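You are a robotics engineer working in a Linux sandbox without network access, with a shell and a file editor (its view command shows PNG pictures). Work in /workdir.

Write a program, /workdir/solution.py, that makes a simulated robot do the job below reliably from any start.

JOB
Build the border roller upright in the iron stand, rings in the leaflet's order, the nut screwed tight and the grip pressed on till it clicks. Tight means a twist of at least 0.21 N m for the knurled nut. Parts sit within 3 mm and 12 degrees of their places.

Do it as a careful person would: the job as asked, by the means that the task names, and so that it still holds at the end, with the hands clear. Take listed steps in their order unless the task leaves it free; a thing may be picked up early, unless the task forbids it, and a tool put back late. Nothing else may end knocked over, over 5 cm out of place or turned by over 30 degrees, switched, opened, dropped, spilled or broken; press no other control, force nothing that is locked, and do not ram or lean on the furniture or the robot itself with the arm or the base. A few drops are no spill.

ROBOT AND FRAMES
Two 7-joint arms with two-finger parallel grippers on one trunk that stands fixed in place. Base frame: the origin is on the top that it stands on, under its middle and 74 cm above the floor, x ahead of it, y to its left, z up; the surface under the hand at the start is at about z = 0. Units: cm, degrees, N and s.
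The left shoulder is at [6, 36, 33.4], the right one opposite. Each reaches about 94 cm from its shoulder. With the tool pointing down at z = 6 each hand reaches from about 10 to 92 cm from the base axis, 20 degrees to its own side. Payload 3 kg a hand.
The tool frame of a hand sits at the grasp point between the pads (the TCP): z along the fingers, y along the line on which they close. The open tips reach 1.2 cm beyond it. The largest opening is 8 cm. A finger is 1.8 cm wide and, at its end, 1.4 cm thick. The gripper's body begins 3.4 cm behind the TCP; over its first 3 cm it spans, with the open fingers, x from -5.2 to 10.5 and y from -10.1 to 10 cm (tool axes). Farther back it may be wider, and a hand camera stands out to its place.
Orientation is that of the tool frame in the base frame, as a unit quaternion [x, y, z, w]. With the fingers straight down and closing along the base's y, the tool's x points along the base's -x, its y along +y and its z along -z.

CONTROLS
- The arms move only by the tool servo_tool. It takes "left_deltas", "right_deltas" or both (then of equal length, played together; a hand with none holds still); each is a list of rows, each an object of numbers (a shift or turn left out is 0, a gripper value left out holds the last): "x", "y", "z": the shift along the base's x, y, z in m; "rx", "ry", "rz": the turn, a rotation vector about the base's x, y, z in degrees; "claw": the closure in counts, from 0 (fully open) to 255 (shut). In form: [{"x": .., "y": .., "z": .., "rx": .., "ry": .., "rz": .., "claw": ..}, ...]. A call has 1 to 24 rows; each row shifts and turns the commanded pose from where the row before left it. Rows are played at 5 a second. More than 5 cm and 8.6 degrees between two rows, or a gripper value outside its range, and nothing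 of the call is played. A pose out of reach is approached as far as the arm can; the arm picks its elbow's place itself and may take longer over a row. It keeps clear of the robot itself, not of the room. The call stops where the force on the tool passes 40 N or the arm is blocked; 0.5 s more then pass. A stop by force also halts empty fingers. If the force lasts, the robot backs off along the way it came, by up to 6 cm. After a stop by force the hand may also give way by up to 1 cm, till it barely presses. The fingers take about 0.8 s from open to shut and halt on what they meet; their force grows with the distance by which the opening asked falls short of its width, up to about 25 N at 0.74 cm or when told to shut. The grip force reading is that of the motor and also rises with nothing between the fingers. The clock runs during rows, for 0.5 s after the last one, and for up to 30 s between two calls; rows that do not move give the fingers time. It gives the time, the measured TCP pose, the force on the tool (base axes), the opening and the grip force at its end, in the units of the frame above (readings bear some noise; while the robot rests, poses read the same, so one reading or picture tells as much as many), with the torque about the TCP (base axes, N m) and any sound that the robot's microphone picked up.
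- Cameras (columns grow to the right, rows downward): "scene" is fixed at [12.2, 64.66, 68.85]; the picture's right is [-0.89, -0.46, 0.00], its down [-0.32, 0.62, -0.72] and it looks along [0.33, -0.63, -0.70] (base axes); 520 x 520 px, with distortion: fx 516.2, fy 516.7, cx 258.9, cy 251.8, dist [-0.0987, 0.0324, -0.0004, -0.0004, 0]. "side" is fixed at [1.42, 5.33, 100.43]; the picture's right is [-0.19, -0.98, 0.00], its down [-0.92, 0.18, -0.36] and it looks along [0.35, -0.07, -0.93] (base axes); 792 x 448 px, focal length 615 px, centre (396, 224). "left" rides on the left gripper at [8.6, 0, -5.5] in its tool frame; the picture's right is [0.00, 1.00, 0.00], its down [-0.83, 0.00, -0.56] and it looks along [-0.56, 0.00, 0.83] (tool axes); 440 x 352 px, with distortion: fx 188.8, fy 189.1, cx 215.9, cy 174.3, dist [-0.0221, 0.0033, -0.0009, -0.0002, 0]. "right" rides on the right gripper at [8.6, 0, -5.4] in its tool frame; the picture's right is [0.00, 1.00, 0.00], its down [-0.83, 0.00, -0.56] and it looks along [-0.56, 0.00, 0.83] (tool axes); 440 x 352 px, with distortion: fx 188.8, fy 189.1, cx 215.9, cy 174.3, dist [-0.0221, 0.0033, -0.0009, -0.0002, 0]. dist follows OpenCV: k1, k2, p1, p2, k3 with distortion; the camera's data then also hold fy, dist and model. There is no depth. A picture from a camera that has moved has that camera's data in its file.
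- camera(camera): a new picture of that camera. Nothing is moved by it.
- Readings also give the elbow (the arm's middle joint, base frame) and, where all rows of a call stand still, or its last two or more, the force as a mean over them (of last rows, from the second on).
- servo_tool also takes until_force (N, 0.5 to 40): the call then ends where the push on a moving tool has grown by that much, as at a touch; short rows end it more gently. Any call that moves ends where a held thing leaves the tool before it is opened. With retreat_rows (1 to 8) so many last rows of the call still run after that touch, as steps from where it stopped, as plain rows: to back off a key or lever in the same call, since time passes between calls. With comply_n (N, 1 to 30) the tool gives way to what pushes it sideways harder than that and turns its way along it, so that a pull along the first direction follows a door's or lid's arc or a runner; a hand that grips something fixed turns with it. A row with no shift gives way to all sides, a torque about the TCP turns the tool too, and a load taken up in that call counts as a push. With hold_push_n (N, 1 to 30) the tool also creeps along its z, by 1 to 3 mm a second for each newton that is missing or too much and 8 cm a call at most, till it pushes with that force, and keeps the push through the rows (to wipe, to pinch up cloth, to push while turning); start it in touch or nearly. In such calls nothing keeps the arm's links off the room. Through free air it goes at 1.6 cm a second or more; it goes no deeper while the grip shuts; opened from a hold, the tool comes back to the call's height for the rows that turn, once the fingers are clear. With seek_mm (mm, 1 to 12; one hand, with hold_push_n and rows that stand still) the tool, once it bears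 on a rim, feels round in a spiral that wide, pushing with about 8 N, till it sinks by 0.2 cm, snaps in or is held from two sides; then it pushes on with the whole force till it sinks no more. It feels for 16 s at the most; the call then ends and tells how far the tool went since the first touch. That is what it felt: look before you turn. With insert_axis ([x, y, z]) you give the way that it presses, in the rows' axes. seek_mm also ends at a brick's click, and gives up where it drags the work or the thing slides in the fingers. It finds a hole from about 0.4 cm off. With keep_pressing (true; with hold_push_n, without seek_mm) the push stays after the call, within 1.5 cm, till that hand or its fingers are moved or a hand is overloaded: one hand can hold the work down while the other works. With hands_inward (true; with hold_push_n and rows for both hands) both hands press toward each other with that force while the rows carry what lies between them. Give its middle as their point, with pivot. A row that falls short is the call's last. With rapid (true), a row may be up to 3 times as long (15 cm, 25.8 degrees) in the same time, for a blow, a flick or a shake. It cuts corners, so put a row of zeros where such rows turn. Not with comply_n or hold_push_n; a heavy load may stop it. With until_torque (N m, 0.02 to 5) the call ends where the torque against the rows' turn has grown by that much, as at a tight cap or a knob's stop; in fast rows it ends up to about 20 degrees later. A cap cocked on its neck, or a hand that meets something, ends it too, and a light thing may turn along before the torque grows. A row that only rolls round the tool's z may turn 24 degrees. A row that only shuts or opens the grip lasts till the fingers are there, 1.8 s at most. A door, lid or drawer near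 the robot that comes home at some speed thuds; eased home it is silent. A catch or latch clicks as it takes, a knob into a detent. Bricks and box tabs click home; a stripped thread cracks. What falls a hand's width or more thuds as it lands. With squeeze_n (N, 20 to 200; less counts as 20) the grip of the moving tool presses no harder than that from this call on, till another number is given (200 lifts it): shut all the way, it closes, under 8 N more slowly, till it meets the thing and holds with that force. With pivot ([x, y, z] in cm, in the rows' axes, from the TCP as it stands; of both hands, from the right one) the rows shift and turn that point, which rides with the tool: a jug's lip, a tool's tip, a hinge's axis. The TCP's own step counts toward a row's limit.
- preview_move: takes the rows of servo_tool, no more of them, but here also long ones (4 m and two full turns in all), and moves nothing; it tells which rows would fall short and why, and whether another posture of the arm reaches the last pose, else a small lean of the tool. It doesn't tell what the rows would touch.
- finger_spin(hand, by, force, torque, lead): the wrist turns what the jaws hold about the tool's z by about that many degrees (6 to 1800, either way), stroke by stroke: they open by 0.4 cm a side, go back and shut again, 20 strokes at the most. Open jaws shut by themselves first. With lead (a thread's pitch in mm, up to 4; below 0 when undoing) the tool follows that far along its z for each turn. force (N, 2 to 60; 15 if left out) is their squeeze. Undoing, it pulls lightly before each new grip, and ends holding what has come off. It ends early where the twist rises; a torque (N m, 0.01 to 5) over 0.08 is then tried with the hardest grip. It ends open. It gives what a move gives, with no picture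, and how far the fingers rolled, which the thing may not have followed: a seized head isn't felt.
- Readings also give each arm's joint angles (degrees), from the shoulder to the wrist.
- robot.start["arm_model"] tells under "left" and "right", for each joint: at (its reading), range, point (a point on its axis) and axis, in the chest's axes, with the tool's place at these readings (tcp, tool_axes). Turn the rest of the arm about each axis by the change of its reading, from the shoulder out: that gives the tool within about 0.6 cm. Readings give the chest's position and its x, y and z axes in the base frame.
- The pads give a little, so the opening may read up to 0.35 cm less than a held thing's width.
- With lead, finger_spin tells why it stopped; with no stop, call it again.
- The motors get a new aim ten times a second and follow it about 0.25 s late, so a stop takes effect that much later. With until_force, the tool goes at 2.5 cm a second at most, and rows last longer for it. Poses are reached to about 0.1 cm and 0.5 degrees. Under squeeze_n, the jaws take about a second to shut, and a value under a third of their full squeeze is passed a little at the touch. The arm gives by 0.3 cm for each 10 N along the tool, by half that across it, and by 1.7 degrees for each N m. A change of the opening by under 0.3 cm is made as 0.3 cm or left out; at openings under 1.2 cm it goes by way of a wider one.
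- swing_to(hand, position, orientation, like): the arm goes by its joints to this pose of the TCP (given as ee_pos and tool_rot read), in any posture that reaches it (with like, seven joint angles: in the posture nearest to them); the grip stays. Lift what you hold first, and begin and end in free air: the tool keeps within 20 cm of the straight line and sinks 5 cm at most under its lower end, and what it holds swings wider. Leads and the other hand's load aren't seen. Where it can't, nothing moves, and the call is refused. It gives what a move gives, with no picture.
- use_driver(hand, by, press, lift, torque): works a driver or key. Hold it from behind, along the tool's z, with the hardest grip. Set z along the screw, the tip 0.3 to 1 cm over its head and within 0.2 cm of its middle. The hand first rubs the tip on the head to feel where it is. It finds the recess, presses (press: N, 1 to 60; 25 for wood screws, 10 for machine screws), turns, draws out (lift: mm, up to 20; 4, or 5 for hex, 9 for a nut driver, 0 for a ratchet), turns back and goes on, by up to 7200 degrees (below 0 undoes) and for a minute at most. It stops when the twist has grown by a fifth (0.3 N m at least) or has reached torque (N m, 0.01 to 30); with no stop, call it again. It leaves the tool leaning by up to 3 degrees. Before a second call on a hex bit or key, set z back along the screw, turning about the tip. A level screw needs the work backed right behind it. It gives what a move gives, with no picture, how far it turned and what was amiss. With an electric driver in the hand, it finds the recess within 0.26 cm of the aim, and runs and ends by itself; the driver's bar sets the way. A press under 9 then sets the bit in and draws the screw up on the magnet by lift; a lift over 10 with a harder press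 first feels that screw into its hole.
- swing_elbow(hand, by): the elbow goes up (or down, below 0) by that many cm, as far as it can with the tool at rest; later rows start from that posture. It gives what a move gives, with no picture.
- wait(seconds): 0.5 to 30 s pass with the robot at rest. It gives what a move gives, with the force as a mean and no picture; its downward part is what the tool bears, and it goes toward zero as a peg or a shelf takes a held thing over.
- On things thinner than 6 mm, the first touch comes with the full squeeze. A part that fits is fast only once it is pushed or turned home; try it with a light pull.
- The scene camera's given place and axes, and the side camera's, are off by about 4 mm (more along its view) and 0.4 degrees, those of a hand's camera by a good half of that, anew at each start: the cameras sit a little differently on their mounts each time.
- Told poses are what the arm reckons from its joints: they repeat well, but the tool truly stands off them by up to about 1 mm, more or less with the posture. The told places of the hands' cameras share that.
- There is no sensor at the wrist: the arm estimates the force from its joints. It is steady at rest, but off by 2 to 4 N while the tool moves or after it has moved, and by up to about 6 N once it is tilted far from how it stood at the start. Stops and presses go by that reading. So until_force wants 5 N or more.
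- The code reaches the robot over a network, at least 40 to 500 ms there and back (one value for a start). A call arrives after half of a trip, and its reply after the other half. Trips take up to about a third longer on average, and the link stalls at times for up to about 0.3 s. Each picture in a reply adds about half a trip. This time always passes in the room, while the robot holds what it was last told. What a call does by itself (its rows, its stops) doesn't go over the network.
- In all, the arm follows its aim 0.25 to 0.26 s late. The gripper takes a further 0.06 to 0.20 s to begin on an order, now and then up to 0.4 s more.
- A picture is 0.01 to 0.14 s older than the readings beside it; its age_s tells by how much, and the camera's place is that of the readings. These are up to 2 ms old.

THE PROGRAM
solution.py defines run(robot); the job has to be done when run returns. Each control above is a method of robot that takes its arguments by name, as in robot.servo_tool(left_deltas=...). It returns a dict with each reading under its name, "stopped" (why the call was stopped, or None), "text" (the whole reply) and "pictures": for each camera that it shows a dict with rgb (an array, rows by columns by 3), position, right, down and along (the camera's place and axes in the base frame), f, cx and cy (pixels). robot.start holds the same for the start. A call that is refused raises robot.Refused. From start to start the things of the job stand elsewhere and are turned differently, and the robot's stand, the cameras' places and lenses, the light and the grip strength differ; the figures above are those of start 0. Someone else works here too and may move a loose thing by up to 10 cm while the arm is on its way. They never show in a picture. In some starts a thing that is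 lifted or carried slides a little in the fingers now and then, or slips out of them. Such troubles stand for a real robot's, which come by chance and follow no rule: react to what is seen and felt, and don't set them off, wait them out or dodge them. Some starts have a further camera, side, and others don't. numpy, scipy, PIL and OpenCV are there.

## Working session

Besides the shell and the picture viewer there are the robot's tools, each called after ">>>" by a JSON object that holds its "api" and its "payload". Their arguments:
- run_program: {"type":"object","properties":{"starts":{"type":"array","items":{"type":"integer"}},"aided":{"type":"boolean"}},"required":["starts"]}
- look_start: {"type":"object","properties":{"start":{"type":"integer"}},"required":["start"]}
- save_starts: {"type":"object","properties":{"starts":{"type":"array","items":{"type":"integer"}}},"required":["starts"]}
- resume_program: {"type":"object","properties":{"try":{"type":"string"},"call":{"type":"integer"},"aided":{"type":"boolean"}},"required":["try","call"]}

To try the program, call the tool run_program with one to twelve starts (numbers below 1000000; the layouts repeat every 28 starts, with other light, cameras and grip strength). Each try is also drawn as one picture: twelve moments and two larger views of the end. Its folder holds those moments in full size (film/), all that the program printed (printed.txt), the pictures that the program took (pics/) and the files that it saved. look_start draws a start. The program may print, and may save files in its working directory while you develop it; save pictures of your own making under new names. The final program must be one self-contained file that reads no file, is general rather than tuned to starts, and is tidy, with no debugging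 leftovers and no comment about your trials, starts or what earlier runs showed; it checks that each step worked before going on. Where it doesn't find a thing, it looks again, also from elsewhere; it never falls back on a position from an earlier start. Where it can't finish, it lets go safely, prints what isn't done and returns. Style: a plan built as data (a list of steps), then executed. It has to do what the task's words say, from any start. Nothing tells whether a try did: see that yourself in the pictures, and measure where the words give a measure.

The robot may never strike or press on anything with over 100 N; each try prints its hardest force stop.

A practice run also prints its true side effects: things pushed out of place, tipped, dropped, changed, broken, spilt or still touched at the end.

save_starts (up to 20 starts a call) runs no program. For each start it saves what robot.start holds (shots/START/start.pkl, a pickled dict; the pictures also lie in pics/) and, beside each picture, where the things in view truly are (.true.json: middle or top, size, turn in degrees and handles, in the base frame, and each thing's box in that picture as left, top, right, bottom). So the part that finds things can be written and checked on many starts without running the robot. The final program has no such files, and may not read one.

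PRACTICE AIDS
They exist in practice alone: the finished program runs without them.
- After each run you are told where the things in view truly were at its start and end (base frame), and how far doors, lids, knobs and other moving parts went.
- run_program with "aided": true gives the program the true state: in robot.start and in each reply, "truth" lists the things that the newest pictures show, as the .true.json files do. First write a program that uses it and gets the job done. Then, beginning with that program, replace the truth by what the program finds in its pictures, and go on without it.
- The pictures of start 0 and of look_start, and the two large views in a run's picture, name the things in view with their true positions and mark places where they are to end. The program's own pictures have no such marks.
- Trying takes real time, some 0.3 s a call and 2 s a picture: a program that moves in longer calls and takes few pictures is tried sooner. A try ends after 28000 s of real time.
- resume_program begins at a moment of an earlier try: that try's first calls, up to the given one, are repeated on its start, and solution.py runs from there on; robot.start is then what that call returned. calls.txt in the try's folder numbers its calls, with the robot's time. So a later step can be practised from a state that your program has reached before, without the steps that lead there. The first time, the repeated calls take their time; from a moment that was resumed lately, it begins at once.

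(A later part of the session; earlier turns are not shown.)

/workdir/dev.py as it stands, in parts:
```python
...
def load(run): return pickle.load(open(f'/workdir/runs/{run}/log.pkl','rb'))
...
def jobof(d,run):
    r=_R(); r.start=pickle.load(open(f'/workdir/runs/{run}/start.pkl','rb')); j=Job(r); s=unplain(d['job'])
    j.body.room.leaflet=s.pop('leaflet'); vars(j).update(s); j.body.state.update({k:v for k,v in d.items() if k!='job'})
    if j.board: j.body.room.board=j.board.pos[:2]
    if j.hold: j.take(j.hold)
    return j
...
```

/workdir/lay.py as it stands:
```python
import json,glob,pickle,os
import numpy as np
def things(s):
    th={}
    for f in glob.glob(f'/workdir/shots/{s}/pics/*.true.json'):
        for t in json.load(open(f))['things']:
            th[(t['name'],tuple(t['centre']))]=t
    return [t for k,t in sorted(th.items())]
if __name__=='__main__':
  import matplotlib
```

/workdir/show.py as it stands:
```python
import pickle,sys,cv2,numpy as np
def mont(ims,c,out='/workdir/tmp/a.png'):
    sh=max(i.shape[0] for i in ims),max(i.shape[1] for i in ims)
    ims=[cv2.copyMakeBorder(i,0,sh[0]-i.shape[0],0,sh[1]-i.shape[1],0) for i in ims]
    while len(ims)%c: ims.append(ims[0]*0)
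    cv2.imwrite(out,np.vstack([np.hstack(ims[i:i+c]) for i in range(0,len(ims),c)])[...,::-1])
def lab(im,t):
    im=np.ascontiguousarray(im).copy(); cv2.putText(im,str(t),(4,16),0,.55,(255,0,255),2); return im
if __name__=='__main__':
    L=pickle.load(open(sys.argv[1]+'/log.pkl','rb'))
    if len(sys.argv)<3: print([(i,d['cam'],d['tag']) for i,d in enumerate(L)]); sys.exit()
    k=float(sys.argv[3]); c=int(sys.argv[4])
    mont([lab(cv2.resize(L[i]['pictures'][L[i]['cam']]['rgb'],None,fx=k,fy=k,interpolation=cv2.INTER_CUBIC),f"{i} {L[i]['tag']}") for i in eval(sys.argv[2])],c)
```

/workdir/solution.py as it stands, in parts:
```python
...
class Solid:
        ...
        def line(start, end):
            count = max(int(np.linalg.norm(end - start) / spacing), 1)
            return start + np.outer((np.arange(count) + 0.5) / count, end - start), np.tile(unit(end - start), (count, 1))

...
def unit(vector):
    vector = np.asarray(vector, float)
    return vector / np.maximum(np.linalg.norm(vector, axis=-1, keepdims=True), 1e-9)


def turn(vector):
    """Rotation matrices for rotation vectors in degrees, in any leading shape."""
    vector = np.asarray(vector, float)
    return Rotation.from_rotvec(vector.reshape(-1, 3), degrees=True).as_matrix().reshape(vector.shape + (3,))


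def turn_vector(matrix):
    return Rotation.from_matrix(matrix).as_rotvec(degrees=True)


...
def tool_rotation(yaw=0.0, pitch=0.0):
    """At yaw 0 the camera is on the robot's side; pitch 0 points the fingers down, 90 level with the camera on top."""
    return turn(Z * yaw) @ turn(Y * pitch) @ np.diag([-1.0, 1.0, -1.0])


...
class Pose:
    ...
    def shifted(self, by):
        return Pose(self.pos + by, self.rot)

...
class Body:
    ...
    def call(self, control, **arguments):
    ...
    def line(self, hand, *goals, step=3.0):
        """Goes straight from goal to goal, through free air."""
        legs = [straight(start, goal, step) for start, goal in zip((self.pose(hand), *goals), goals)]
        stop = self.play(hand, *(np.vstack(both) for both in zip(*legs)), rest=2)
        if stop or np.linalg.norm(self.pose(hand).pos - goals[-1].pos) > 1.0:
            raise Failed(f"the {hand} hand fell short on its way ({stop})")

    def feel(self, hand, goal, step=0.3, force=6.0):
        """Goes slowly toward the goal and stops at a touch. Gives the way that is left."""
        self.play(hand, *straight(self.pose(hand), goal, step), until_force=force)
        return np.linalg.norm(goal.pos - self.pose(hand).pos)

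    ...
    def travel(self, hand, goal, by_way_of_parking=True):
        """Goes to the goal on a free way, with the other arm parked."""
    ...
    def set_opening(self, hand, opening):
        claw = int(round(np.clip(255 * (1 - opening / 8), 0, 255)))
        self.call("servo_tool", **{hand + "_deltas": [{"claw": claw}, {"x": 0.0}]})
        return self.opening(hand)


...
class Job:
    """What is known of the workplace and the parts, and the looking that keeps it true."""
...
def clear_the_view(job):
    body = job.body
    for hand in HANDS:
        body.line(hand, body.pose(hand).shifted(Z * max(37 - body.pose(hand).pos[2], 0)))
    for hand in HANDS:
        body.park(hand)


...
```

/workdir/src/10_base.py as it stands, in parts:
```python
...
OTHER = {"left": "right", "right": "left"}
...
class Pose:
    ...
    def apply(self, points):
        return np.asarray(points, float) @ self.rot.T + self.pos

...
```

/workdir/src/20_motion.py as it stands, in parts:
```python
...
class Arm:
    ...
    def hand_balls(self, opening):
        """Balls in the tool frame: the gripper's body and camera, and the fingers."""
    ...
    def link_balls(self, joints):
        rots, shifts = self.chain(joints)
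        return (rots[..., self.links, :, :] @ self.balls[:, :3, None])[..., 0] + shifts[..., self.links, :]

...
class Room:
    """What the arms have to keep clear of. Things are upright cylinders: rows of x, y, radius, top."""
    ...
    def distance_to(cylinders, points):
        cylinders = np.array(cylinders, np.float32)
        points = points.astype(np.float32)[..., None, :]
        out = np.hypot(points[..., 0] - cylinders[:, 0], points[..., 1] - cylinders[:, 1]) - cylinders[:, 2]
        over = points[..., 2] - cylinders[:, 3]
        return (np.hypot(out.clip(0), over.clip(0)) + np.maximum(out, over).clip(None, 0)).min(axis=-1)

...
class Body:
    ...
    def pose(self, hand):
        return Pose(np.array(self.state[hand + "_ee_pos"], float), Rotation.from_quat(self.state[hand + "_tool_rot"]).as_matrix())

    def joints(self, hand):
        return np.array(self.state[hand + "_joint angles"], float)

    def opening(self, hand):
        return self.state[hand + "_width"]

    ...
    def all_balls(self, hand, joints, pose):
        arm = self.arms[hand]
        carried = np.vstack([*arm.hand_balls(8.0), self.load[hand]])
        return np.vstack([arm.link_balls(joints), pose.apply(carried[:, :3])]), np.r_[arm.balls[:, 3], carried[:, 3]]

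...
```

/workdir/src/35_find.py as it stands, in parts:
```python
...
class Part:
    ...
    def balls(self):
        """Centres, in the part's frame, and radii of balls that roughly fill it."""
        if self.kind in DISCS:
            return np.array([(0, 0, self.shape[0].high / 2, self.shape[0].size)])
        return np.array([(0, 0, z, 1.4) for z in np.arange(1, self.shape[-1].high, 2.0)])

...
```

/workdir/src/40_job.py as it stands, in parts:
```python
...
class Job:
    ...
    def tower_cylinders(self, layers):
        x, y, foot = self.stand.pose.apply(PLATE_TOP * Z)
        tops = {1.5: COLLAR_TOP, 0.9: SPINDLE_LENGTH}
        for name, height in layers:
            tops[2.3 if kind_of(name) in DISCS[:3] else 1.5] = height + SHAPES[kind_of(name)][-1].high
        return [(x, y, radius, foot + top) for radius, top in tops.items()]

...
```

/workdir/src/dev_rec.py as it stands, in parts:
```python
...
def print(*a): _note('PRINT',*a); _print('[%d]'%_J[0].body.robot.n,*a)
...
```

```bash
cd /workdir && for s in 59 61 69 73 58; do echo == $s; grep -B5 "PRINT Trying" runs/022_start$s/notes.txt | grep -v "^  judge\|parts " | cut -c1-200 | head -60; done
```

```text
== 59
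  seat spacer -0.02 score 0.74 err [ 0.03  0.13 -0.02] yaw 83.0 tilt 0
STEP thread ring 4 call 244 clock 451 cpu 35 real 527
  grasp yellow [11.43 15.23  0.6 ] merit 1.3 room 3.0 right (30, 18)
  loose yellow [11.08 15.2   0.84] tilt 7 err [-0.02  0.    0.24] yaw 78.0 tilt 0
PRINT Trying to thread ring 4: the right hand fell short on its way (None).
  grasp yellow [11.34 15.24  0.6 ] merit 1.3 room 3.0 right (30, 18)
  loose yellow [11.07 15.25  0.6 ] tilt 0 err [-0.03  0.05 -0.  ] yaw 78.0 tilt 0
PRINT Trying to thread ring 4: the right hand fell short on its way (None).
--
  loose nut [50.61 -7.54  1.08] tilt 7 err [ 0.01 -0.04 -0.02] yaw 84.0 tilt 0
  loose nut [50.6  -7.55  1.02] tilt 6 err [ 0.   -0.05 -0.08] yaw 84.0 tilt 0
   [389] thread/fetch/pick_up/feel/play []   [] stopped in row 10 (left hand): the arm was blocked (forearm on something outside); the commanded pose is now t [-0.1, -0.3, 0.8]
PRINT Trying to set the nut on the stud: something is in the way of the fingers at the nut.
--
  loose nut [50.59 -7.52  1.11] tilt 7 err [-0.01 -0.02  0.01] yaw 84.0 tilt 0
  loose nut [50.58 -7.52  1.01] tilt 7 err [-0.02 -0.02 -0.09] yaw 84.0 tilt 0
   [420] thread/fetch/pick_up/feel/play []   [] stopped in row 11 (left hand): the arm was blocked (forearm on something outside); the commanded pose is now t [1.9, -0.4, -0.8]
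PRINT Trying to set the nut on the stud: something is in the way of the fingers at the nut.
--
  seat nut 0.78 score 0.64 err [ 0.09 -0.02  0.08] yaw -116.0 tilt 0
STEP screw the nut tight call 468 clock 877 cpu 65 real 958
  fit_tower score 0.68 tilt 0.1
  tower [37.47 -6.33  1.6 ] err [ 0.07 -0.03  0.  ] yaw 89.0 tilt 0
  seat nut 0.06 score 0.71 err [-0.03 -0.03  0.06] yaw -173.0 tilt 0
PRINT Trying to screw the nut tight: the nut is not tight on the flange.
== 61
  seat yellow -0.06 score 0.77 err [-0.02 -0.05  0.04] yaw 1.0 tilt 0
STEP thread spacer 4 call 261 clock 524 cpu 37 real 577
  grasp spacer [ 26.46 -39.73   1.  ] merit 0.6 room 2.3 left (-60, -18)
  loose spacer [ 26.2  -39.83   1.  ] tilt 0 err [-0.   -0.13  0.  ] yaw -14.0 tilt 0
PRINT Trying to thread spacer 4: the left hand fell short on its way (None).
--
  fit_tower score 0.71 tilt 0.0
  tower [36.94 -1.98  1.6 ] err [-0.06  0.02  0.  ] yaw 90.0 tilt 0
   [399] tighten_nut [] 123.0 4 [-90.0, 88.0, 15.0] the twist at the wrist rose to the torque asked for [1.0, -2.5, 0.4]
   [401] tighten_nut [] 159.0 4 [-90.0, 87.0, 3.0] the twist at the wrist rose to the torque asked for [0.5, -0.5, -1.3]
  seat nut -0.10 score 0.76 err [-0.06  0.02 -0.1 ] yaw -5.0 tilt 0
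PRINT Trying to screw the nut tight: the nut is not tight on the flange.
== 69
STEP thread ring 4 call 232 clock 415 cpu 36 real 504
  grasp yellow [15.53 21.82  0.6 ] merit 1.1 room 3.2 right (0, 18)
  loose yellow [15.68 21.85  0.78] tilt 7 err [0.08 0.05 0.18] yaw -132.0 tilt 0
PRINT Trying to thread ring 4: the yellow ring is no longer where it was seen.
--
  grasp yellow [ 7.16 17.81  0.6 ] merit 0.7 room 3.0 right (-15, 35)
  loose yellow [ 7.23 17.85  0.6 ] tilt 0 err [0.13 0.05 0.  ] yaw -127.0 tilt 0
  loose yellow [ 7.23 17.83  0.6 ] tilt 0 err [0.13 0.03 0.  ] yaw -127.0 tilt 0
PRINT Trying to thread ring 4: something is in the way of the fingers at the yellow ring.
--
  grasp yellow [ 7.16 17.83  0.6 ] merit 0.7 room 3.0 right (-15, 35)
  loose yellow [ 7.21 17.82  0.6 ] tilt 0 err [ 0.11  0.02 -0.  ] yaw -127.0 tilt 0
  loose yellow [ 7.23 17.84  0.6 ] tilt 0 err [ 0.13  0.04 -0.  ] yaw -127.0 tilt 0
PRINT Trying to thread ring 4: something is in the way of the fingers at the yellow ring.
--
  grasp yellow [ 7.2  17.81  0.6 ] merit 0.7 room 3.0 right (-15, 35)
  loose yellow [ 7.23 17.85  0.6 ] tilt 0 err [0.13 0.05 0.  ] yaw -127.0 tilt 0
  loose yellow [ 7.23 17.83  0.6 ] tilt 0 err [0.13 0.03 0.  ] yaw -127.0 tilt 0
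PRINT Trying to thread ring 4: something is in the way of the fingers at the yellow ring.
--
  grasp yellow [ 7.14 17.82  0.6 ] merit 0.7 room 3.0 right (-15, 35)
  loose yellow [ 7.21 17.82  0.6 ] tilt 0 err [0.11 0.02 0.  ] yaw -127.0 tilt 0
  loose yellow [ 7.22 17.82  0.6 ] tilt 0 err [0.12 0.02 0.  ] yaw -127.0 tilt 0
PRINT Trying to thread ring 4: something is in the way of the fingers at the yellow ring.
== 73
STEP thread ring 4 call 239 clock 445 cpu 38 real 523
  grasp yellow [13.48 13.24  0.6 ] merit 1.3 room 4.4 right (30, 18)
  loose yellow [13.4  13.32  0.6 ] tilt 0 err [0.1  0.02 0.  ] yaw 161.0 tilt 0
PRINT Trying to thread ring 4: the yellow ring is no longer where it was seen.
--
  grasp yellow [10.16 21.87  0.6 ] merit 0.7 room 2.9 right (150, -18)
  loose yellow [10.29 21.85  0.6 ] tilt 0 err [ 0.29 -0.15 -0.  ] yaw 165.0 tilt 0
  loose yellow [10.18 21.92  0.6 ] tilt 0 err [ 0.18 -0.08 -0.  ] yaw 165.0 tilt 0
PRINT Trying to thread ring 4: something is in the way of the fingers at the yellow ring.
--
  seat nut 0.75 score 0.72 err [-0.2  -0.09  0.05] yaw -70.0 tilt 0
STEP screw the nut tight call 415 clock 763 cpu 59 real 829
  fit_tower score 0.71 tilt 0.1
  tower [31.52 -3.65  1.6 ] err [-0.18 -0.05  0.  ] yaw 110.0 tilt 0
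  seat nut 0.05 score 0.77 err [-0.18  0.05  0.05] yaw -119.0 tilt 0
PRINT Trying to screw the nut tight: the nut is not tight on the flange.
== 58
  grasp spindle [42.63 18.15  2.39] merit 1.4 room 4.0 right (180, 0)
  loose spindle [42.43 18.04  2.22] tilt 89 err [-0.07  0.04  0.02] yaw -100.0 tilt 90
  loose spindle [42.43 18.04  2.19] tilt 90 err [-0.07  0.04 -0.01] yaw -100.0 tilt 90
PRINT Trying to set the spindle in the stand: the right hand finds no room to work.
--
  grasp spindle [20.33  8.2   2.05] merit 1.8 room 5.5 right (180, 0)
  loose spindle [20.22  7.93  2.06] tilt 91 err [ 0.02  0.03 -0.04] yaw 135.0 tilt 90
  loose spindle [20.24  7.9   2.1 ] tilt 91 err [ 0.04  0.   -0.  ] yaw 135.0 tilt 90
PRINT Trying to set the spindle in the stand: the right hand finds no room to work.
--
  grasp spindle [20.04  8.46  2.03] merit 1.8 room 5.3 right (180, 0)
  loose spindle [19.87  8.24  2.14] tilt 90 err [-0.13  0.04  0.04] yaw -45.0 tilt 90
  loose spindle [19.88  8.24  2.17] tilt 89 err [-0.12  0.04  0.07] yaw -45.0 tilt 90
PRINT Trying to set the spindle in the stand: the right hand finds no room to work.
--
  grasp spindle [20.33  8.13  2.08] merit 1.8 room 5.4 right (180, 0)
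  loose spindle [20.22  7.88  2.06] tilt 91 err [ 0.02 -0.02 -0.04] yaw 135.0 tilt 90
  loose spindle [20.24  7.85  2.08] tilt 90 err [ 0.04 -0.05 -0.02] yaw 135.0 tilt 90
PRINT Trying to set the spindle in the stand: the right hand finds no room to work.
--
  grasp spindle [19.84  8.7   2.01] merit 1.8 room 5.2 right (180, 0)
  loose spindle [19.66  8.52  2.06] tilt 91 err [-0.14  0.12 -0.04] yaw -45.0 tilt 90
  loose spindle [19.65  8.51  2.1 ] tilt 90 err [-0.15  0.11  0.  ] yaw -45.0 tilt 90
PRINT Trying to set the spindle in the stand: the right hand finds no room to work.
```

```bash
cd /workdir && cat > t_short.py <<'E'
import pickle,sys,glob,numpy as np
for run in sorted(glob.glob(f'/workdir/runs/{sys.argv[1]}*')):
  try: C=pickle.load(open(run+'/calls.pkl','rb'))
  except Exception: continue
  for n,name,k,r,tag in C:
    t=[l for l in r['text'].split('\n') if 'out of reach' in l or 'blocked' in l]
    if t:
        h='left' if 'left_deltas' in k or k.get('hand')=='left' or k.get('camera')=='left' else 'right'
        print(run[-8:],n,h,tag[-32:],r.get(h+'_ee_pos'),r.get(h+'_joint angles'),t[0].replace('hand out of reach, approached as far as the arm can','')[:170])
E
python3 t_short.py 022; python3 - <<'E'
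import pickle,numpy as np
s=pickle.load(open('/workdir/runs/022_start83/start.pkl','rb'))
print(s['chest position'],s['chest axes']); 
for h in('left','right'): print(h,{k:np.round(v,1).tolist() for k,v in s['arm_model'][h].items()})
E
```

```text
_start59 248 right thread/fetch/pick_up/line/play [13.52, 16.53, 9.45] [31.2, 35.9, 47.9, 121.6, -19.2, 47.4, 60.8] right : row 1 (row 1: the arm would meet the robot's body; short by 1.7 cm and 2.0 degrees)
_start59 271 right thread/fetch/pick_up/line/play [13.27, 16.46, 8.78] [35.6, 34.2, 43.1, 122.1, -13.6, 45.3, 56.7] right : row 1 (row 1: the arm would meet the robot's body; short by 1.1 cm and 0.0 degrees)
_start59 389 left thread/fetch/pick_up/feel/play [50.25, -6.82, 4.47] [31.4, 36.5, 10.2, 118.4, -30.2, 14.7, -142.5] stopped in row 10 (left hand): the arm was blocked (forearm on something outside); the commanded pose is now the measured one
_start59 420 left thread/fetch/pick_up/feel/play [50.27, -6.9, 4.3] [29.8, 37.0, 11.9, 118.0, -29.2, 15.3, -143.6] stopped in row 11 (left hand): the arm was blocked (forearm on something outside); the commanded pose is now the measured one
_start61 265 left d/fetch/pick_up/travel/line/play [25.16, -37.15, 11.1] [47.2, 52.8, 35.5, 86.7, -52.1, 38.4, 46.0] left : row 3 (row 3: the arm would meet the robot's body; short by 0.4 cm and 0.0 degrees)
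_start61 267 left thread/fetch/pick_up/line/play [25.21, -37.15, 11.13] [47.1, 52.8, 35.5, 86.7, -52.0, 38.3, 45.9] left : row 1 (row 1: the arm would meet the robot's body; short by 2.7 cm and 0.0 degrees)
_start69 262 right thread/fetch/pick_up/feel/play [7.5, 17.71, 2.07] [40.7, 43.2, 40.2, 127.5, 25.8, 20.3, 63.2] right : row 11 (row 11: the arm would meet the robot's body; short by 0.4 cm and 0.0 degrees)
_start69 287 right thread/fetch/pick_up/feel/play [7.51, 17.74, 1.99] [38.1, 44.8, 42.1, 127.8, 21.1, 19.3, 66.4] right : row 10 (row 10: the arm would meet the robot's body; short by 0.4 cm and 0.0 degrees)
_start69 312 right thread/fetch/pick_up/feel/play [7.57, 17.75, 2.29] [35.8, 45.7, 43.8, 128.1, 16.2, 19.2, 70.0] right : row 10 (row 10: the arm would meet the robot's body; short by 0.4 cm and 0.0 degrees)
_start69 338 right thread/fetch/pick_up/feel/play [7.62, 17.81, 2.2] [39.9, 43.5, 40.7, 127.4, 24.4, 20.4, 64.2] right : row 11 (row 11: the arm would meet the robot's body; short by 0.4 cm and 0.0 degrees)
_start73 269 right thread/fetch/pick_up/feel/play [10.34, 21.8, 2.0] [63.2, 38.1, 20.5, 122.4, 16.7, 15.8, -86.7] right : row 11 (row 11: the arm would meet the robot's body; short by 0.4 cm and 0.0 degrees)
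_start83 328 right thread/fetch/pick_up/line/play [12.96, 23.55, 9.27] [39.4, 36.3, 38.4, 124.0, -46.5, 15.6, 7.9] right : row 1 (row 1: the arm would meet the robot's body; short by 1.5 cm and 0.0 degrees)
_start83 349 right thread/fetch/pick_up/line/play [14.58, 24.73, 9.31] [49.2, 34.5, 30.5, 117.5, 1.8, 27.4, -76.8] right : row 1 (row 1: the arm would meet the robot's body; short by 1.7 cm and 0.0 degrees)
_start83 372 right thread/fetch/pick_up/line/play [14.55, 24.74, 9.28] [55.6, 32.7, 24.4, 117.4, 9.5, 27.6, -82.3] right : row 1 (row 1: the arm would meet the robot's body; short by 1.7 cm and 0.0 degrees)
_start83 395 right thread/fetch/pick_up/line/play [12.89, 23.61, 9.32] [42.6, 34.8, 35.4, 124.7, -41.9, 13.8, 5.1] right : row 1 (row 1: the arm would meet the robot's body; short by 1.6 cm and 0.0 degrees)
_start83 416 right thread/fetch/pick_up/line/play [12.92, 23.65, 9.25] [58.3, 29.8, 22.2, 127.1, -13.6, 9.0, -15.4] right : row 1 (row 1: the arm would meet the robot's body; short by 1.5 cm and 0.0 degrees)
[-0.01, -0.0, 33.4] [[1.0, 0.0, 0.0], [0.0, 1.0, 0.0], [0.0, 0.0, 1.0]]Traceback (most recent call last):
  File "<stdin>", line 4, in <module>
    return _wrapfunc(a, 'round', decimals=decimals, out=out)
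    return _wrapit(obj, method, *args, **kwds)
    result = getattr(arr, method)(*args, **kwds)
numpy._core._exceptions._UFuncOutputCastingError: Cannot cast ufunc 'multiply' output from dtype('float64') to dtype('bool') with casting rule 'same_kind'
```

```bash
cd /workdir && cat > t_a.py <<'E'
from dev import *
run='022_start59'; L=load(run); C=pickle.load(open(f'runs/{run}/calls.pkl','rb'))
for n in (389,420):
    d=[d for d in L if d['call']<n][-1]; j=jobof(d,run); j.body.state.update([c for c in C if c[0]==n][0][3])
    arm=j.body.arms['left']; q=j.body.joints('left'); B=arm.link_balls(q)
    print(j.tower.pos, j.tower_cylinders(j.layers))
    dist=Room.distance_to(j.tower_cylinders(j.layers),B)-arm.balls[:,3]
    for l,b,r,x in zip(arm.links,B,arm.balls[:,3],dist):
        if l>=3: print(l,b,r,'%.1f'%x)
    print([l for l in [c for c in C if c[0]==n][0][3]['text'].split('\n')[:2]])
E
python3 t_a.py; grep -n "grasp nut" runs/022_start59/notes.txt; ls runs/022_start59 runs/022_start59/film
```

```text
[37.47 -6.21  1.6 ] [(np.float64(37.56725796564869), np.float64(-6.192127667905232), 1.5, np.float64(9.2)), (np.float64(37.56725796564869), np.float64(-6.192127667905232), 0.9, np.float64(22.6)), (np.float64(37.56725796564869), np.float64(-6.192127667905232), 2.3, np.float64(20.000000000000004))]
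3 [34.54 14.87 51.77] 6.3 29.3
3 [35.9  13.13 47.28] 6.3 24.5
3 [37.26 11.39 42.79] 6.3 19.9
4 [33.78  8.05 38.58] 5.0 16.1
4 [32.67  4.79 32.82] 3.8 11.3
4 [33.84  2.5  27.38] 4.0 5.8
4 [36.38  0.8  22.12] 5.2 0.0
5 [41.4   2.95 22.8 ] 5.2 2.9
5 [43.23  3.73 23.05] 5.2 4.4
5 [45.2  -0.53 21.91] 5.0 2.5
5 [45.79 -3.88 28.07] 5.0 4.4
5 [46.81 -4.54 22.71] 5.0 2.6
['clock: 722.7', 'left_ee_pos: [50.25, -6.82, 4.47]']
[37.59 -6.24  1.6 ] [(np.float64(37.59461664234212), np.float64(-6.236527774261848), 1.5, np.float64(9.2)), (np.float64(37.59461664234212), np.float64(-6.236527774261848), 0.9, np.float64(22.6)), (np.float64(37.59461664234212), np.float64(-6.236527774261848), 2.3, np.float64(20.000000000000004))]
3 [34.95 15.19 51.59] 6.3 29.3
3 [36.27 13.38 47.11] 6.3 24.6
3 [37.58 11.58 42.64] 6.3 19.9
4 [34.1   8.08 38.56] 5.0 16.1
4 [32.96  4.69 32.88] 3.8 11.2
4 [34.09  2.32 27.46] 4.0 5.7
4 [36.57  0.57 22.2 ] 5.2 -0.1
5 [41.56  2.83 22.75] 5.2 2.9
5 [43.37  3.65 22.95] 5.2 4.4
5 [45.41 -0.58 21.81] 5.0 2.6
5 [46.2  -3.85 27.99] 5.0 4.7
5 [47.12 -4.55 22.62] 5.0 2.8
['clock: 787.0', 'left_ee_pos: [50.27, -6.9, 4.3]']
12:  grasp nut [50.87 -7.52  1.1 ] merit -0.8 room 1.1 left (150, 18)
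218:  grasp nut [50.85 -7.52  1.1 ] merit -0.8 room 1.1 left (150, 18)
227:  grasp nut [50.86 -7.52  1.1 ] merit -0.8 room 1.1 left (150, 18)
236:  grasp nut [50.86 -7.52  1.1 ] merit -0.9 room 1.1 left (150, 18)
runs/022_start59:
calls.pkl
calls.txt
film
film.png
log.pkl
notes.txt
pics
printed.txt
solution.py
start.pkl

runs/022_start59/film:
00_0s.png
01_51s.png
02_102s.png
03_178s.png
04_276s.png
05_426s.png
06_589s.png
07_812s.png
08_1042s.png
09_1298s.png
10_1586s.png
11_1895s.png
```

```bash
cd /workdir && cat > t_a.py <<'E'
from dev import *
def report(run,n):
    L=load(run); C=pickle.load(open(f'runs/{run}/calls.pkl','rb'))
    d=[d for d in L if d['call']<n][-1]; j=jobof(d,run)
    for c in C:
        if c[0]<=n: j.body.state.update(c[3])
    k=[c for c in C if c[0]==n][0][2]; h='left' if 'left_deltas' in k else 'right'; b=j.body
    arm=b.arms[h]; q=b.joints(h); p=b.pose(h); body,fing=arm.hand_balls(b.opening(h))
    cen=np.vstack([arm.link_balls(q),p.apply(body[:,:3]),p.apply(fing[:,:3])]); rad=np.r_[arm.balls[:,3],body[:,3],fing[:,3]]
    names=['L%d'%l for l in arm.links]+['hand%s'%x[:3] for x in body]+['finger']*4; keep=np.r_[arm.links>=2,np.ones(len(body)+4,bool)]
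    out=[]
    for i,cyl in enumerate(b.room.frame):
        g=Room.distance_to([cyl],cen)-rad; g[~keep]=99; out.append((g.min(),names[g.argmin()],'frame%d'%i,cen[g.argmin()]))
    oc,orad=b.all_balls(OTHER[h],b.joints(OTHER[h]),b.pose(OTHER[h]))
    g=np.linalg.norm(cen[:,None]-oc,axis=2)-rad[:,None]-orad; g[~keep]=99; i,k=np.unravel_index(g.argmin(),g.shape); out.append((g.min(),names[i],'other%d'%k,cen[i]))
    print(run,n,h,p.pos,q); [print('    %.1f'%o[0],*o[1:]) for o in sorted(out,key=lambda o:o[0])[:3]]
    return j
for run,n in [('59',248),('59',271),('61',267),('69',262),('69',312),('73',269),('83',328),('83',349),('83',395),('83',416)]: j=report('022_start'+run,n)
print(j.body.arms['left'].limits, j.body.room.frame)
E
python3 t_a.py
```

```text
022_start59 248 right [13.52 16.53  9.45] [ 31.2  35.9  47.9 121.6 -19.2  47.4  60.8]
    2.8 L5 other5 [19.46 20.34 32.6 ]
    3.0 hand[ 0.   8.  -5.6] frame3 [10.9  24.33 14.71]
    7.4 hand[ 0.   8.  -5.6] frame4 [10.9  24.33 14.71]
022_start59 271 right [13.27 16.46  8.78] [ 35.6  34.2  43.1 122.1 -13.6  45.3  56.7]
    3.0 hand[ 0.   8.  -5.6] frame3 [10.78 24.24 14.13]
    3.5 L5 other5 [19.77 20.12 31.78]
    7.0 hand[ 0.   8.  -5.6] frame4 [10.78 24.24 14.13]
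022_start61 267 left [ 25.21 -37.15  11.13] [ 47.1  52.8  35.5  86.7 -52.   38.3  45.9]
    2.1 L4 other5 [ 17.54 -21.58  27.28]
    2.9 hand[ 0.  -8.  -5.6] frame5 [ 17.43 -39.66  16.47]
    10.4 hand[ 0.  -8.  -5.6] frame6 [ 17.43 -39.66  16.47]
022_start69 262 right [ 7.5  17.71  2.07] [ 40.7  43.2  40.2 127.5  25.8  20.3  63.2]
    3.5 hand[ 0.   8.  -5.6] frame3 [12.67 24.61  6.66]
    4.2 hand[ 0.  -8.  -5.6] frame1 [8.51 9.16 6.67]
    5.7 hand[ 0.  -8.  -5.6] frame0 [8.51 9.16 6.67]
022_start69 312 right [ 7.57 17.75  2.29] [ 35.8  45.7  43.8 128.1  16.2  19.2  70. ]
    3.5 hand[ 0.   8.  -5.6] frame3 [12.76 24.63  6.88]
    4.3 hand[ 0.  -8.  -5.6] frame1 [8.6  9.18 6.86]
    5.8 hand[ 0.  -8.  -5.6] frame0 [8.6  9.18 6.86]
022_start73 269 right [10.34 21.8   2.  ] [ 63.2  38.1  20.5 122.4  16.7  15.8 -86.7]
    3.1 hand[ 0.  -8.  -5.6] frame3 [15.85 27.83  7.35]
    4.9 L4 frame2 [10.03  5.75 39.42]
    5.0 hand[-3.3  0.  -6.2] frame4 [ 9.28 22.4   8.92]
022_start83 328 right [12.96 23.55  9.27] [ 39.4  36.3  38.4 124.  -46.5  15.6   7.9]
    2.9 L5 other5 [14.45 18.03 27.09]
    3.8 hand[-3.3  0.  -6.2] frame3 [12.63 24.74 16.18]
    6.1 L4 frame2 [11.03  6.86 26.  ]
022_start83 349 right [14.58 24.73  9.31] [ 49.2  34.5  30.5 117.5   1.8  27.4 -76.8]
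    2.9 L4 other5 [10.66 15.2  30.62]
    3.8 hand[-3.3  0.  -6.2] frame3 [13.54 25.37 16.23]
    8.6 finger frame4 [16.19 27.61  9.11]
022_start83 395 right [12.89 23.61  9.32] [ 42.6  34.8  35.4 124.7 -41.9  13.8   5.1]
    3.2 L5 other5 [14.34 17.97 27.06]
    3.7 hand[-3.3  0.  -6.2] frame3 [12.56 24.78 16.24]
    5.4 L4 frame2 [10.36  3.63 31.11]
022_start83 416 right [12.92 23.65  9.25] [ 58.3  29.8  22.2 127.1 -13.6   9.  -15.4]
    2.7 L4 frame2 [ 7.28  3.63 37.61]
    3.4 L5 other5 [14.37 18.02 27.  ]
    3.7 hand[-3.3  0.  -6.2] frame3 [12.63 24.81 16.17]
[[-164.  164.]
 [ -99.   99.]
 [-164.  164.]
 [   6.  174.]
 [-164.  164.]
 [ -33.  179.]
 [-209.  119.]] [(0, 0, 4.6, 9), (4.4, 0, 3.6, 11.7), (-1.5, 0, 3.0, 130), (np.float64(5.99), np.float64(36.0), 7.5, 14), (np.float64(-2.01), np.float64(36.0), 10.5, 8), (np.float64(5.99), np.float64(-36.0), 7.5, 14), (np.float64(-2.01), np.float64(-36.0), 10.5, 8)]
```

```bash
cd /workdir && cat > t_a.py <<'E'
from lay import *
for s in sorted(map(int,os.listdir('shots')),key=lambda s:(s%28,s)):
    T=things(s); st=[t for t in T if t['name']=='iron stand']
    near=[(t['name'][:9],t['centre']) for t in T if t['centre'][2]<3 and t['centre'][0]<22 and abs(t['centre'][1])<50 and ('ring' in t['name'] or t['name'] in('metal flange','wooden spacer','knurled nut','wooden grip','roller spindle'))]
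    print(s%28,s,st[0]['centre'][:2] if st else None,near)
E
python3 t_a.py; cat t_near.py
```

```text
0 0 [37.0, -2.0] [('dot ring', [17.6, 12.8, 0.6]), ('leaf ring', [21.4, -11.9, 1.1])]
0 28 [37.0, -2.0] [('dot ring', [17.6, 12.8, 0.6]), ('leaf ring', [21.4, -11.9, 1.1])]
0 56 [37.0, -2.0] [('dot ring', [17.6, 12.8, 0.6]), ('leaf ring', [21.4, -11.9, 1.1])]
1 1 [37.0, -12.0] [('wooden sp', [9.7, 8.7, 0.4])]
2 2 [31.6, -10.0] [('cross rin', [20.1, -44.4, 1.2]), ('diamond r', [9.7, 10.9, 0.6]), ('leaf ring', [12.7, -7.6, 0.6]), ('wooden sp', [8.1, 24.2, 0.4]), ('wooden sp', [17.2, -28.9, 1.0])]
2 30 [31.6, -10.0] [('cross rin', [20.1, -44.4, 1.2]), ('diamond r', [9.7, 10.9, 0.6]), ('leaf ring', [12.7, -7.6, 0.6]), ('wooden sp', [8.1, 24.2, 0.4]), ('wooden sp', [17.2, -28.9, 1.0])]
2 58 [31.6, -10.0] [('cross rin', [20.1, -44.4, 1.2]), ('diamond r', [9.7, 10.9, 0.6]), ('leaf ring', [12.7, -7.6, 0.6]), ('wooden sp', [8.1, 24.2, 0.4]), ('wooden sp', [17.2, -28.9, 1.0])]
3 3 [37.4, -6.2] [('diamond r', [11.0, 15.2, 0.6]), ('wooden sp', [21.9, 8.1, 0.8])]
4 4 [37.0, -2.0] []
4 900008 [37.0, -2.0] []
5 5 [37.0, -2.0] [('dot ring', [16.1, 21.0, 0.6]), ('leaf ring', [20.3, -3.7, 1.0])]
5 900009 [37.0, -2.0] [('dot ring', [16.1, 21.0, 0.6]), ('leaf ring', [20.3, -3.7, 1.0])]
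6 6 [37.0, -2.0] [('leaf ring', [19.9, 8.4, 0.9]), ('wooden sp', [20.6, 30.2, 0.7])]
7 7 [37.0, -2.0] [('metal fla', [20.6, -28.8, 0.8]), ('wooden sp', [21.0, 30.8, 0.8])]
8 8 [40.3, -14.1] [('leaf ring', [14.4, -14.8, 0.6]), ('wooden sp', [13.7, 0.4, 0.4])]
9 9 [40.4, -9.9] [('wooden sp', [21.6, 4.2, 0.9])]
10 10 [45.1, -10.9] []
11 11 [46.6, 4.2] [('leaf ring', [21.6, -12.8, 1.0]), ('metal fla', [21.8, -26.8, 0.9])]
12 12 [37.0, 3.0] [('leaf ring', [18.6, -4.7, 0.6]), ('wooden sp', [13.6, 25.6, 0.4])]
13 13 [37.0, -2.0] [('diamond r', [15.6, 21.8, 0.6]), ('dot ring', [14.9, 12.7, 0.6]), ('leaf ring', [18.4, -9.9, 0.6])]
14 14 [32.0, 3.0] [('diamond r', [16.8, 17.9, 1.2]), ('leaf ring', [21.6, -5.4, 1.2])]
15 15 [37.0, -2.0] []
16 16 [36.8, 4.7] [('diamond r', [17.0, 15.5, 0.6]), ('wooden sp', [21.7, -31.8, 0.9])]
17 17 [31.7, -3.6] [('diamond r', [13.3, 13.3, 0.6]), ('leaf ring', [17.4, -8.4, 1.2]), ('wooden sp', [16.4, 23.1, 0.9])]
18 18 [37.2, -2.6] [('dot ring', [21.6, 23.3, 1.1]), ('leaf ring', [14.6, 7.6, 0.6])]
19 19 [37.0, -2.0] [('metal fla', [21.8, -21.2, 1.0]), ('wooden sp', [10.8, 16.7, 0.4])]
20 20 [37.7, -2.9] []
20 1000 [37.7, -2.9] []
20 5004 [37.7, -2.9] []
21 21 [42.7, -14.9] [('diamond r', [20.8, 6.4, 1.0]), ('leaf ring', [18.1, -17.1, 0.6])]
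21 1001 [42.7, -14.9] [('diamond r', [20.8, 6.4, 1.0]), ('leaf ring', [18.1, -17.1, 0.6])]
21 5005 [42.7, -14.9] [('diamond r', [20.8, 6.4, 1.0]), ('leaf ring', [18.1, -17.1, 0.6])]
22 22 [36.9, -11.3] [('cross rin', [20.5, -46.6, 1.1]), ('diamond r', [12.8, 12.6, 0.6])]
22 1002 [36.9, -11.3] [('cross rin', [20.5, -46.6, 1.1]), ('diamond r', [12.8, 12.6, 0.6])]
22 5006 [36.9, -11.3] [('cross rin', [20.5, -46.6, 1.1]), ('diamond r', [12.8, 12.6, 0.6])]
23 23 [42.4, 6.7] [('diamond r', [11.5, 15.9, 0.6]), ('leaf ring', [15.2, 2.2, 1.0]), ('metal fla', [15.9, -19.5, 0.8]), ('wooden sp', [19.6, -11.3, 1.0])]
23 1003 [42.4, 6.7] [('diamond r', [11.5, 15.9, 0.6]), ('leaf ring', [15.2, 2.2, 1.0]), ('metal fla', [15.9, -19.5, 0.8]), ('wooden sp', [19.6, -11.3, 1.0])]
23 5007 [42.4, 6.7] [('diamond r', [11.5, 15.9, 0.6]), ('leaf ring', [15.2, 2.2, 1.0]), ('metal fla', [15.9, -19.5, 0.8]), ('wooden sp', [19.6, -11.3, 1.0])]
24 24 [39.0, -6.2] [('cross rin', [20.6, -44.9, 1.2]), ('dot ring', [8.9, 6.0, 0.6]), ('leaf ring', [18.6, -15.7, 1.2]), ('wooden sp', [16.9, 25.7, 1.0]), ('wooden sp', [21.9, -24.5, 1.0])]
25 25 [37.0, -12.0] [('leaf ring', [15.1, -13.6, 0.6]), ('wooden sp', [20.7, -32.5, 0.7])]
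26 26 [36.9, 0.1] [('leaf ring', [19.3, 1.8, 0.6])]
27 27 [45.3, 4.4] [('wooden sp', [12.3, 26.0, 0.4])]
from dev import *
for R in sys.argv[1:]:
  L=load(R)
  for i,d in enumerate(L):
    if d['tag'].endswith('put_on_stud'):
        j=jobof(d,R); v=viewof(d); near=abs(j.held_pose().pos[2]-23.2)<.5 and np.linalg.norm(j.held_pose().pos[:2]-j.tower.pos[:2])<.6
        if not near or i>125: continue
        t0=j.tower.pos.copy(); h0=j.held_pose().pos
        j.refit_held(v)
        p,sc=fit_tower(j.layers,j.tower,[v]); tip=p.apply(21*Z); lat=unit(v.tool.rot[:,1]*[1,1,0]); dep=np.cross(lat,Z)
        print(i,d['cam'],j.hold.part.name,'tower moved lat %.2f dep %.2f sc %.2f'%((tip-t0)@lat,(tip-t0)@dep,sc),'held moved lat %.2f dep %.2f'%((j.held_pose().pos-h0)@lat,(j.held_pose().pos-h0)@dep))
```

```bash
cd /workdir && cat > exp_prev.py <<'E'

import pickle,time
def rows_for(start,goals):
    rows=[]
    for g in goals:
        d=(g.pos-start.pos)/100; t=turn_vector(g.rot@start.rot.T); rows.append(dict(zip(("x","y","z","rx","ry","rz"),map(float,[*d,*t])))); start=g
    return rows
def run(robot):
    job=Job(robot); b=job.body; clear_the_view(job); out=[]
    b.travel('right',Pose(np.array([30.,5,20]),tool_rotation(30)))
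    def ask(hand,goals,tag):
        t=time.time()
        try: r=robot.preview_move(**{hand+'_deltas':rows_for(b.pose(hand),goals)}); txt=r['text']; keys={k:v for k,v in r.items() if k not in('text','pictures')}
        except robot.Refused as e: txt='REFUSED '+str(e); keys={}
        print(tag,'%.1fs'%(time.time()-t),txt,keys,sep='\n  ')
    for yaw,pitch in ((120,-18),(120,0),(-15,35),(60,-18)):
        rot=tool_rotation(yaw,pitch); d=unit([6-12.3,10,0]); c=np.array([6,36,1.6])
        ask('right',[Pose(c-22*d+8*Z,rot)]+[Pose(c-k*d,rot) for k in np.arange(21,10,-.5)],(yaw,pitch))
    ask('right',[Pose(np.array([20,10,5.]),tool_rotation(30))],'easy')
    ask('right',[Pose(np.array([12.3,26,12.]),tool_rotation(120,-18)),Pose(np.array([12.3,26,1.6]),tool_rotation(120,-18))],'target')
    ask('left',[Pose(np.array([25,15,12.]),tool_rotation(-90,-18)),Pose(np.array([8.9,6,12.]),tool_rotation(-120,-18)),Pose(np.array([8.9,6,1.6]),tool_rotation(-120,-18))],'left')
E
cat src/[0-9]*.py exp_prev.py > solution.py
```

```text
(no output)
```

>>> {"api": "run_program", "payload": {"starts": [83], "aided": true}}

```text
start 83: the program ran to its end; ended at 20 s after 14 calls; force stops 0; side effects: none; picture: runs/023_start83/film.png
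truly, at the start (base frame, cm): iron stand middle [45.3, 4.4, 2.5], turned 76.0 degrees; roller spindle middle [47.5, 28.0, 2.2], turned -133.0 degrees; metal flange middle [37.5, 25.5, 1.0], turned -90.0 degrees; bar ring middle [38.0, -18.5, 1.2], turned -82.0 degrees; wooden spacer middle [12.3, 26.0, 0.4], turned -100.0 degrees; dot ring middle [33.1, 35.2, 1.2], turned -5.0 degrees; wooden spacer middle [42.9, 21.8, 1.0], turned 86.0 degrees; leaf ring middle [23.7, -6.1, 1.2], turned -108.0 degrees; wooden spacer middle [39.9, -28.3, 1.0], turned 164.0 degrees; diamond ring middle [22.4, 17.3, 1.2], turned -60.0 degrees; wooden spacer middle [39.5, -11.2, 1.0], turned -39.0 degrees; cross ring middle [47.2, -29.8, 1.2], turned -97.0 degrees; metal flange middle [30.4, -32.9, 1.0], turned -115.0 degrees; knurled nut middle [45.6, -9.4, 1.1], turned 75.0 degrees; wooden grip middle [55.2, -21.0, 1.3], turned 17.0 degrees; border roller leaflet middle [64.2, 3.0, 13.3], turned -90.0 degrees
truly, at the end (base frame, cm): iron stand middle [45.3, 4.4, 2.5], turned 76.0 degrees; roller spindle middle [47.5, 28.0, 2.2], turned -133.0 degrees; metal flange middle [37.5, 25.5, 1.0], turned -90.0 degrees; bar ring middle [38.0, -18.5, 1.2], turned -82.0 degrees; wooden spacer middle [12.3, 26.0, 0.4], turned -100.0 degrees; dot ring middle [33.1, 35.2, 1.2], turned -5.0 degrees; wooden spacer middle [42.9, 21.8, 1.0], turned 86.0 degrees; leaf ring middle [23.7, -6.1, 1.2], turned -108.0 degrees; wooden spacer middle [39.9, -28.3, 1.0], turned 164.0 degrees; diamond ring middle [22.4, 17.3, 1.2], turned -60.0 degrees; wooden spacer middle [39.5, -11.2, 1.0], turned -39.0 degrees; cross ring middle [47.2, -29.8, 1.2], turned -97.0 degrees; metal flange middle [30.4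, -32.9, 1.0], turned -115.0 degrees; knurled nut middle [45.6, -9.4, 1.1], turned 75.0 degrees; wooden grip middle [55.2, -21.0, 1.3], turned 17.0 degrees; border roller board middle [37.0, 3.0, 0.8], turned -90.0 degrees
.6]}]}
left
  0.4s
  left hand would fall short: row 1, 2, 3 (row 1: the arm would meet the robot's body; short by 17.2 cm and 37.0 degrees; another posture of the arm reaches the last pose)
  {'stopped': None, 'left hand would fall short': "row 1, 2, 3 (row 1: the arm would meet the robot's body; short by 17.2 cm and 37.0 degrees; another posture of the arm reaches the last pose)", 'truth': [{'name': 'iron stand', 'centre': [45.3, 4.4, 2.5], 'size': [11.0, 11.0, 3.8], 'yaw': 76.0, 'tilt': 0, 'foot_top_z': [0.6, 4.4]}, {'name': 'roller spindle', 'centre': [47.5, 28.0, 2.2], 'size': [3.0, 3.0, 21.0], 'yaw': -133.0, 'tilt': 90, 'foot_top_z': [0.7, 3.7]}, {'name': 'metal flange', 'centre': [37.5, 25.5, 1.0], 'size': [4.4, 4.4, 0.8], 'yaw': -90.0, 'tilt': 0, 'foot_top_z': [0.6, 1.4]}, {'name': 'bar ring', 'centre': [38.0, -18.5, 1.2], 'size': [4.9, 4.9, 1.2], 'yaw': -82.0, 'tilt': 0, 'foot_top_z': [0.6, 1.8]}, {'name': 'wooden spacer', 'centre': [12.3, 26.0, 0.4], 'size': [3.6, 3.6, 0.8], 'yaw': -100.0, 'tilt': 0, 'foot_top_z': [0.0, 0.8]}, {'name': 'dot ring', 'centre': [33.1, 35.2, 1.2], 'size': [4.9, 4.9, 1.2], 'yaw': -5.0, 'tilt': 0, 'foot_top_z': [0.6, 1.8]}, {'name': 'wooden spacer', 'centre': [42.9, 21.8, 1.0], 'size': [3.6, 3.6, 0.8], 'yaw': 86.0, 'tilt': 0, 'foot_top_z': [0.6, 1.4]}, {'name': 'leaf ring', 'centre': [23.7, -6.1, 1.2], 'size': [4.9, 4.9, 1.2], 'yaw': -108.0, 'tilt': 0, 'foot_top_z': [0.6, 1.8]}, {'name': 'wooden spacer', 'centre': [39.9, -28.3, 1.0], 'size': [3.6, 3.6, 0.8], 'yaw': 164.0, 'tilt': 0, 'foot_top_z': [0.6, 1.4]}, {'name':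 'diamond ring', 'centre': [22.4, 17.3, 1.2], 'size': [4.9, 4.9, 1.2], 'yaw': -60.0, 'tilt': 0, 'foot_top_z': [0.6, 1.8]}, {'name': 'wooden spacer', 'centre': [39.5, -11.2, 1.0], 'size': [3.6, 3.6, 0.8], 'yaw': -39.0, 'tilt': 0, 'foot_top_z': [0.6, 1.4]}, {'name': 'cross ring', 'centre': [47.2, -29.8, 1.2], 'size': [4.9, 4.9, 1.2], 'yaw': -97.0, 'tilt': 0, 'foot_top_z': [0.6, 1.8]}, {'name': 'metal flange', 'centre': [30.4, -32.9, 1.0], 'size': [4.4, 4.4, 0.8], 'yaw': -115.0, 'tilt': 0, 'foot_top_z': [0.6, 1.4]}, {'name': 'knurled nut', 'centre': [45.6, -9.4, 1.1], 'size': [3.0, 3.0, 1.0], 'yaw': 75.0, 'tilt': 0, 'foot_top_z': [0.6, 1.6]}, {'name': 'wooden grip', 'centre': [55.2, -21.0, 1.3], 'size': [2.6, 2.6, 5.6], 'yaw': 17.0, 'tilt': 90, 'foot_top_z': [-0.3, 2.8]}, {'name': 'border roller board', 'centre': [37.0, 3.0, 0.8], 'size': [88.0, 30.0, 1.6], 'yaw': -90.0, 'tilt': 0, 'foot_top_z': [0.0, 1.6]}]}
```

```bash
cd /workdir && cut -c1-260 runs/023_start83/printed.txt | grep -v "^  {"; tail -8 runs/023_start83/calls.txt | cut -c1-150
```

```text
(120, -18)
  0.5s
  right hand would fall short: row 17, 18, 19, 20, 21, 22, 23 (row 17: the arm would meet the robot's body; short by 0.5 cm and 0.0 degrees; no clear posture reaches the last pose from here)
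(120, 0)
  0.5s
  right hand would fall short: row 14, 15, 16, 17, 18, 19, 20, 21, 22, 23 (row 14: the arm would meet the robot's body; short by 0.7 cm and 0.0 degrees; no clear posture reaches the last pose from here)
(-15, 35)
  0.7s
  right hand would fall short: row 16, 17, 18, 19, 20, 21, 22, 23 (row 16: the arm would meet the robot's body; short by 0.6 cm and 0.0 degrees; no clear posture reaches the last pose from here)
(60, -18)
  0.4s
  right hand would fall short: row 9, 10, 11, 12, 13, 14, 15, 16, 17, 18, 19, 20, 21, 22, 23 (row 9: the arm would meet the robot's body; short by 0.6 cm and 0.0 degrees; no clear posture reaches the last pose from here)
easy
  0.2s
  every row is in reach
target
  0.4s
  right hand would fall short: row 2 (row 2: the arm would meet the robot's body; short by 8.4 cm and 0.0 degrees; no clear posture reaches the last pose from here; it does with the tool turned by [8.0, 28.0, 7.0] degrees about the base axes)
left
  0.4s
  left hand would fall short: row 1, 2, 3 (row 1: the arm would meet the robot's body; short by 17.2 cm and 37.0 degrees; another posture of the arm reaches the last pose)
7 17.1 s servo_tool
8 17.4 s preview_move
9 17.8 s preview_move
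10 18.1 s preview_move
11 18.5 s preview_move
12 18.8 s preview_move
13 19.2 s preview_move
14 19.5 s preview_move
```

```bash
cd /workdir && cat > exp_prev.py <<'E'

import pickle,time,re
def rows_for(start,goals):
    rows=[]
    for g in goals:
        d=(g.pos-start.pos)/100; t=turn_vector(g.rot@start.rot.T); rows.append(dict(zip(("x","y","z","rx","ry","rz"),map(float,[*d,*t])))); start=g
    return rows
def run(robot):
    job=Job(robot); b=job.body; clear_the_view(job); out=[]
    b.set_opening('right',5.2); b.set_opening('left',5.2)
    def ask(hand,goals,tag):
        try: r=robot.preview_move(**{hand+'_deltas':rows_for(b.pose(hand),goals)}); txt=r['text']
        except robot.Refused as e: txt='REFUSED '+str(e)
        out.append((tag,hand,txt,[(g.pos,g.rot) for g in goals],{k:v for k,v in b.state.items() if k not in('pictures','truth')}))
    try:
        b.travel('right',Pose(np.array([30.,5,20]),tool_rotation(30)))
        c=np.array([6,36,1.6])
        for head in (-80,-58,-35):
            d=turn(Z*head)@X
            for pitch in (-24,-18,0,18,35,45,55,62):
                for dy in (-45,-30,-15,0,15,30,45):
                    rot=tool_rotation(head+dy+(180 if pitch<=0 else 0),pitch)
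                    ask('right',[Pose(c+24*d+8*Z+4*X,rot)]+[Pose(c+k*d,rot) for k in np.arange(20,9,-.5)],('column',head,pitch,dy))
        c=np.array([0,0,1.6])
        for hand in ('right','left'):
            if hand=='left': b.travel('left',Pose(np.array([30.,5,20]),tool_rotation(-30)))
            for head in (0,34,60):
                d=turn(Z*head)@X
                for pitch in (-18,0,18,35,55):
                    for dy in (-40,-20,0,20,40):
                        rot=tool_rotation(head+dy+(180 if pitch<=0 else 0),pitch)
                        ask(hand,[Pose(c+22*d+8*Z+4*X,rot)]+[Pose(c+k*d,rot) for k in np.arange(18,7,-.5)],('centre',head,pitch,dy))
    finally: pickle.dump(out,open('prev.pkl','wb')); pickle.dump(robot.start,open('start.pkl','wb'))
    b.set_opening('right',5.2)
    for yaw,pitch in [(-150,p) for p in (35,45,50,55,60,65,70)]+[(30,p) for p in (-18,-24,-28,-32)]:
        p=Pose(np.array([30.,5 if pitch>0 else 3,7]),tool_rotation(yaw+(60 if pitch>0 else -30),pitch))
        try: b.travel('right',p.shifted(5*Z)); b.line('right',p)
        except Failed as e: print(pitch,e); continue
        b.feel('right',p.shifted(-6*Z),0.2,5.0); q=b.pose('right')
        print(pitch,'touch height',q.pos[2]-.6,'finger',1.2*np.cos(np.radians(pitch))+.9*abs(np.sin(np.radians(pitch))),b.state['stopped'][:60] if b.state['stopped'] else None,b.state['right_moment'],b.state['right_force'])
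        if pitch in(60,-28): b.call('camera',camera='scene')
        b.line('right',p.shifted(3*Z))
E
cat src/[0-9]*.py exp_prev.py > solution.py
```

```text
(no output)
```

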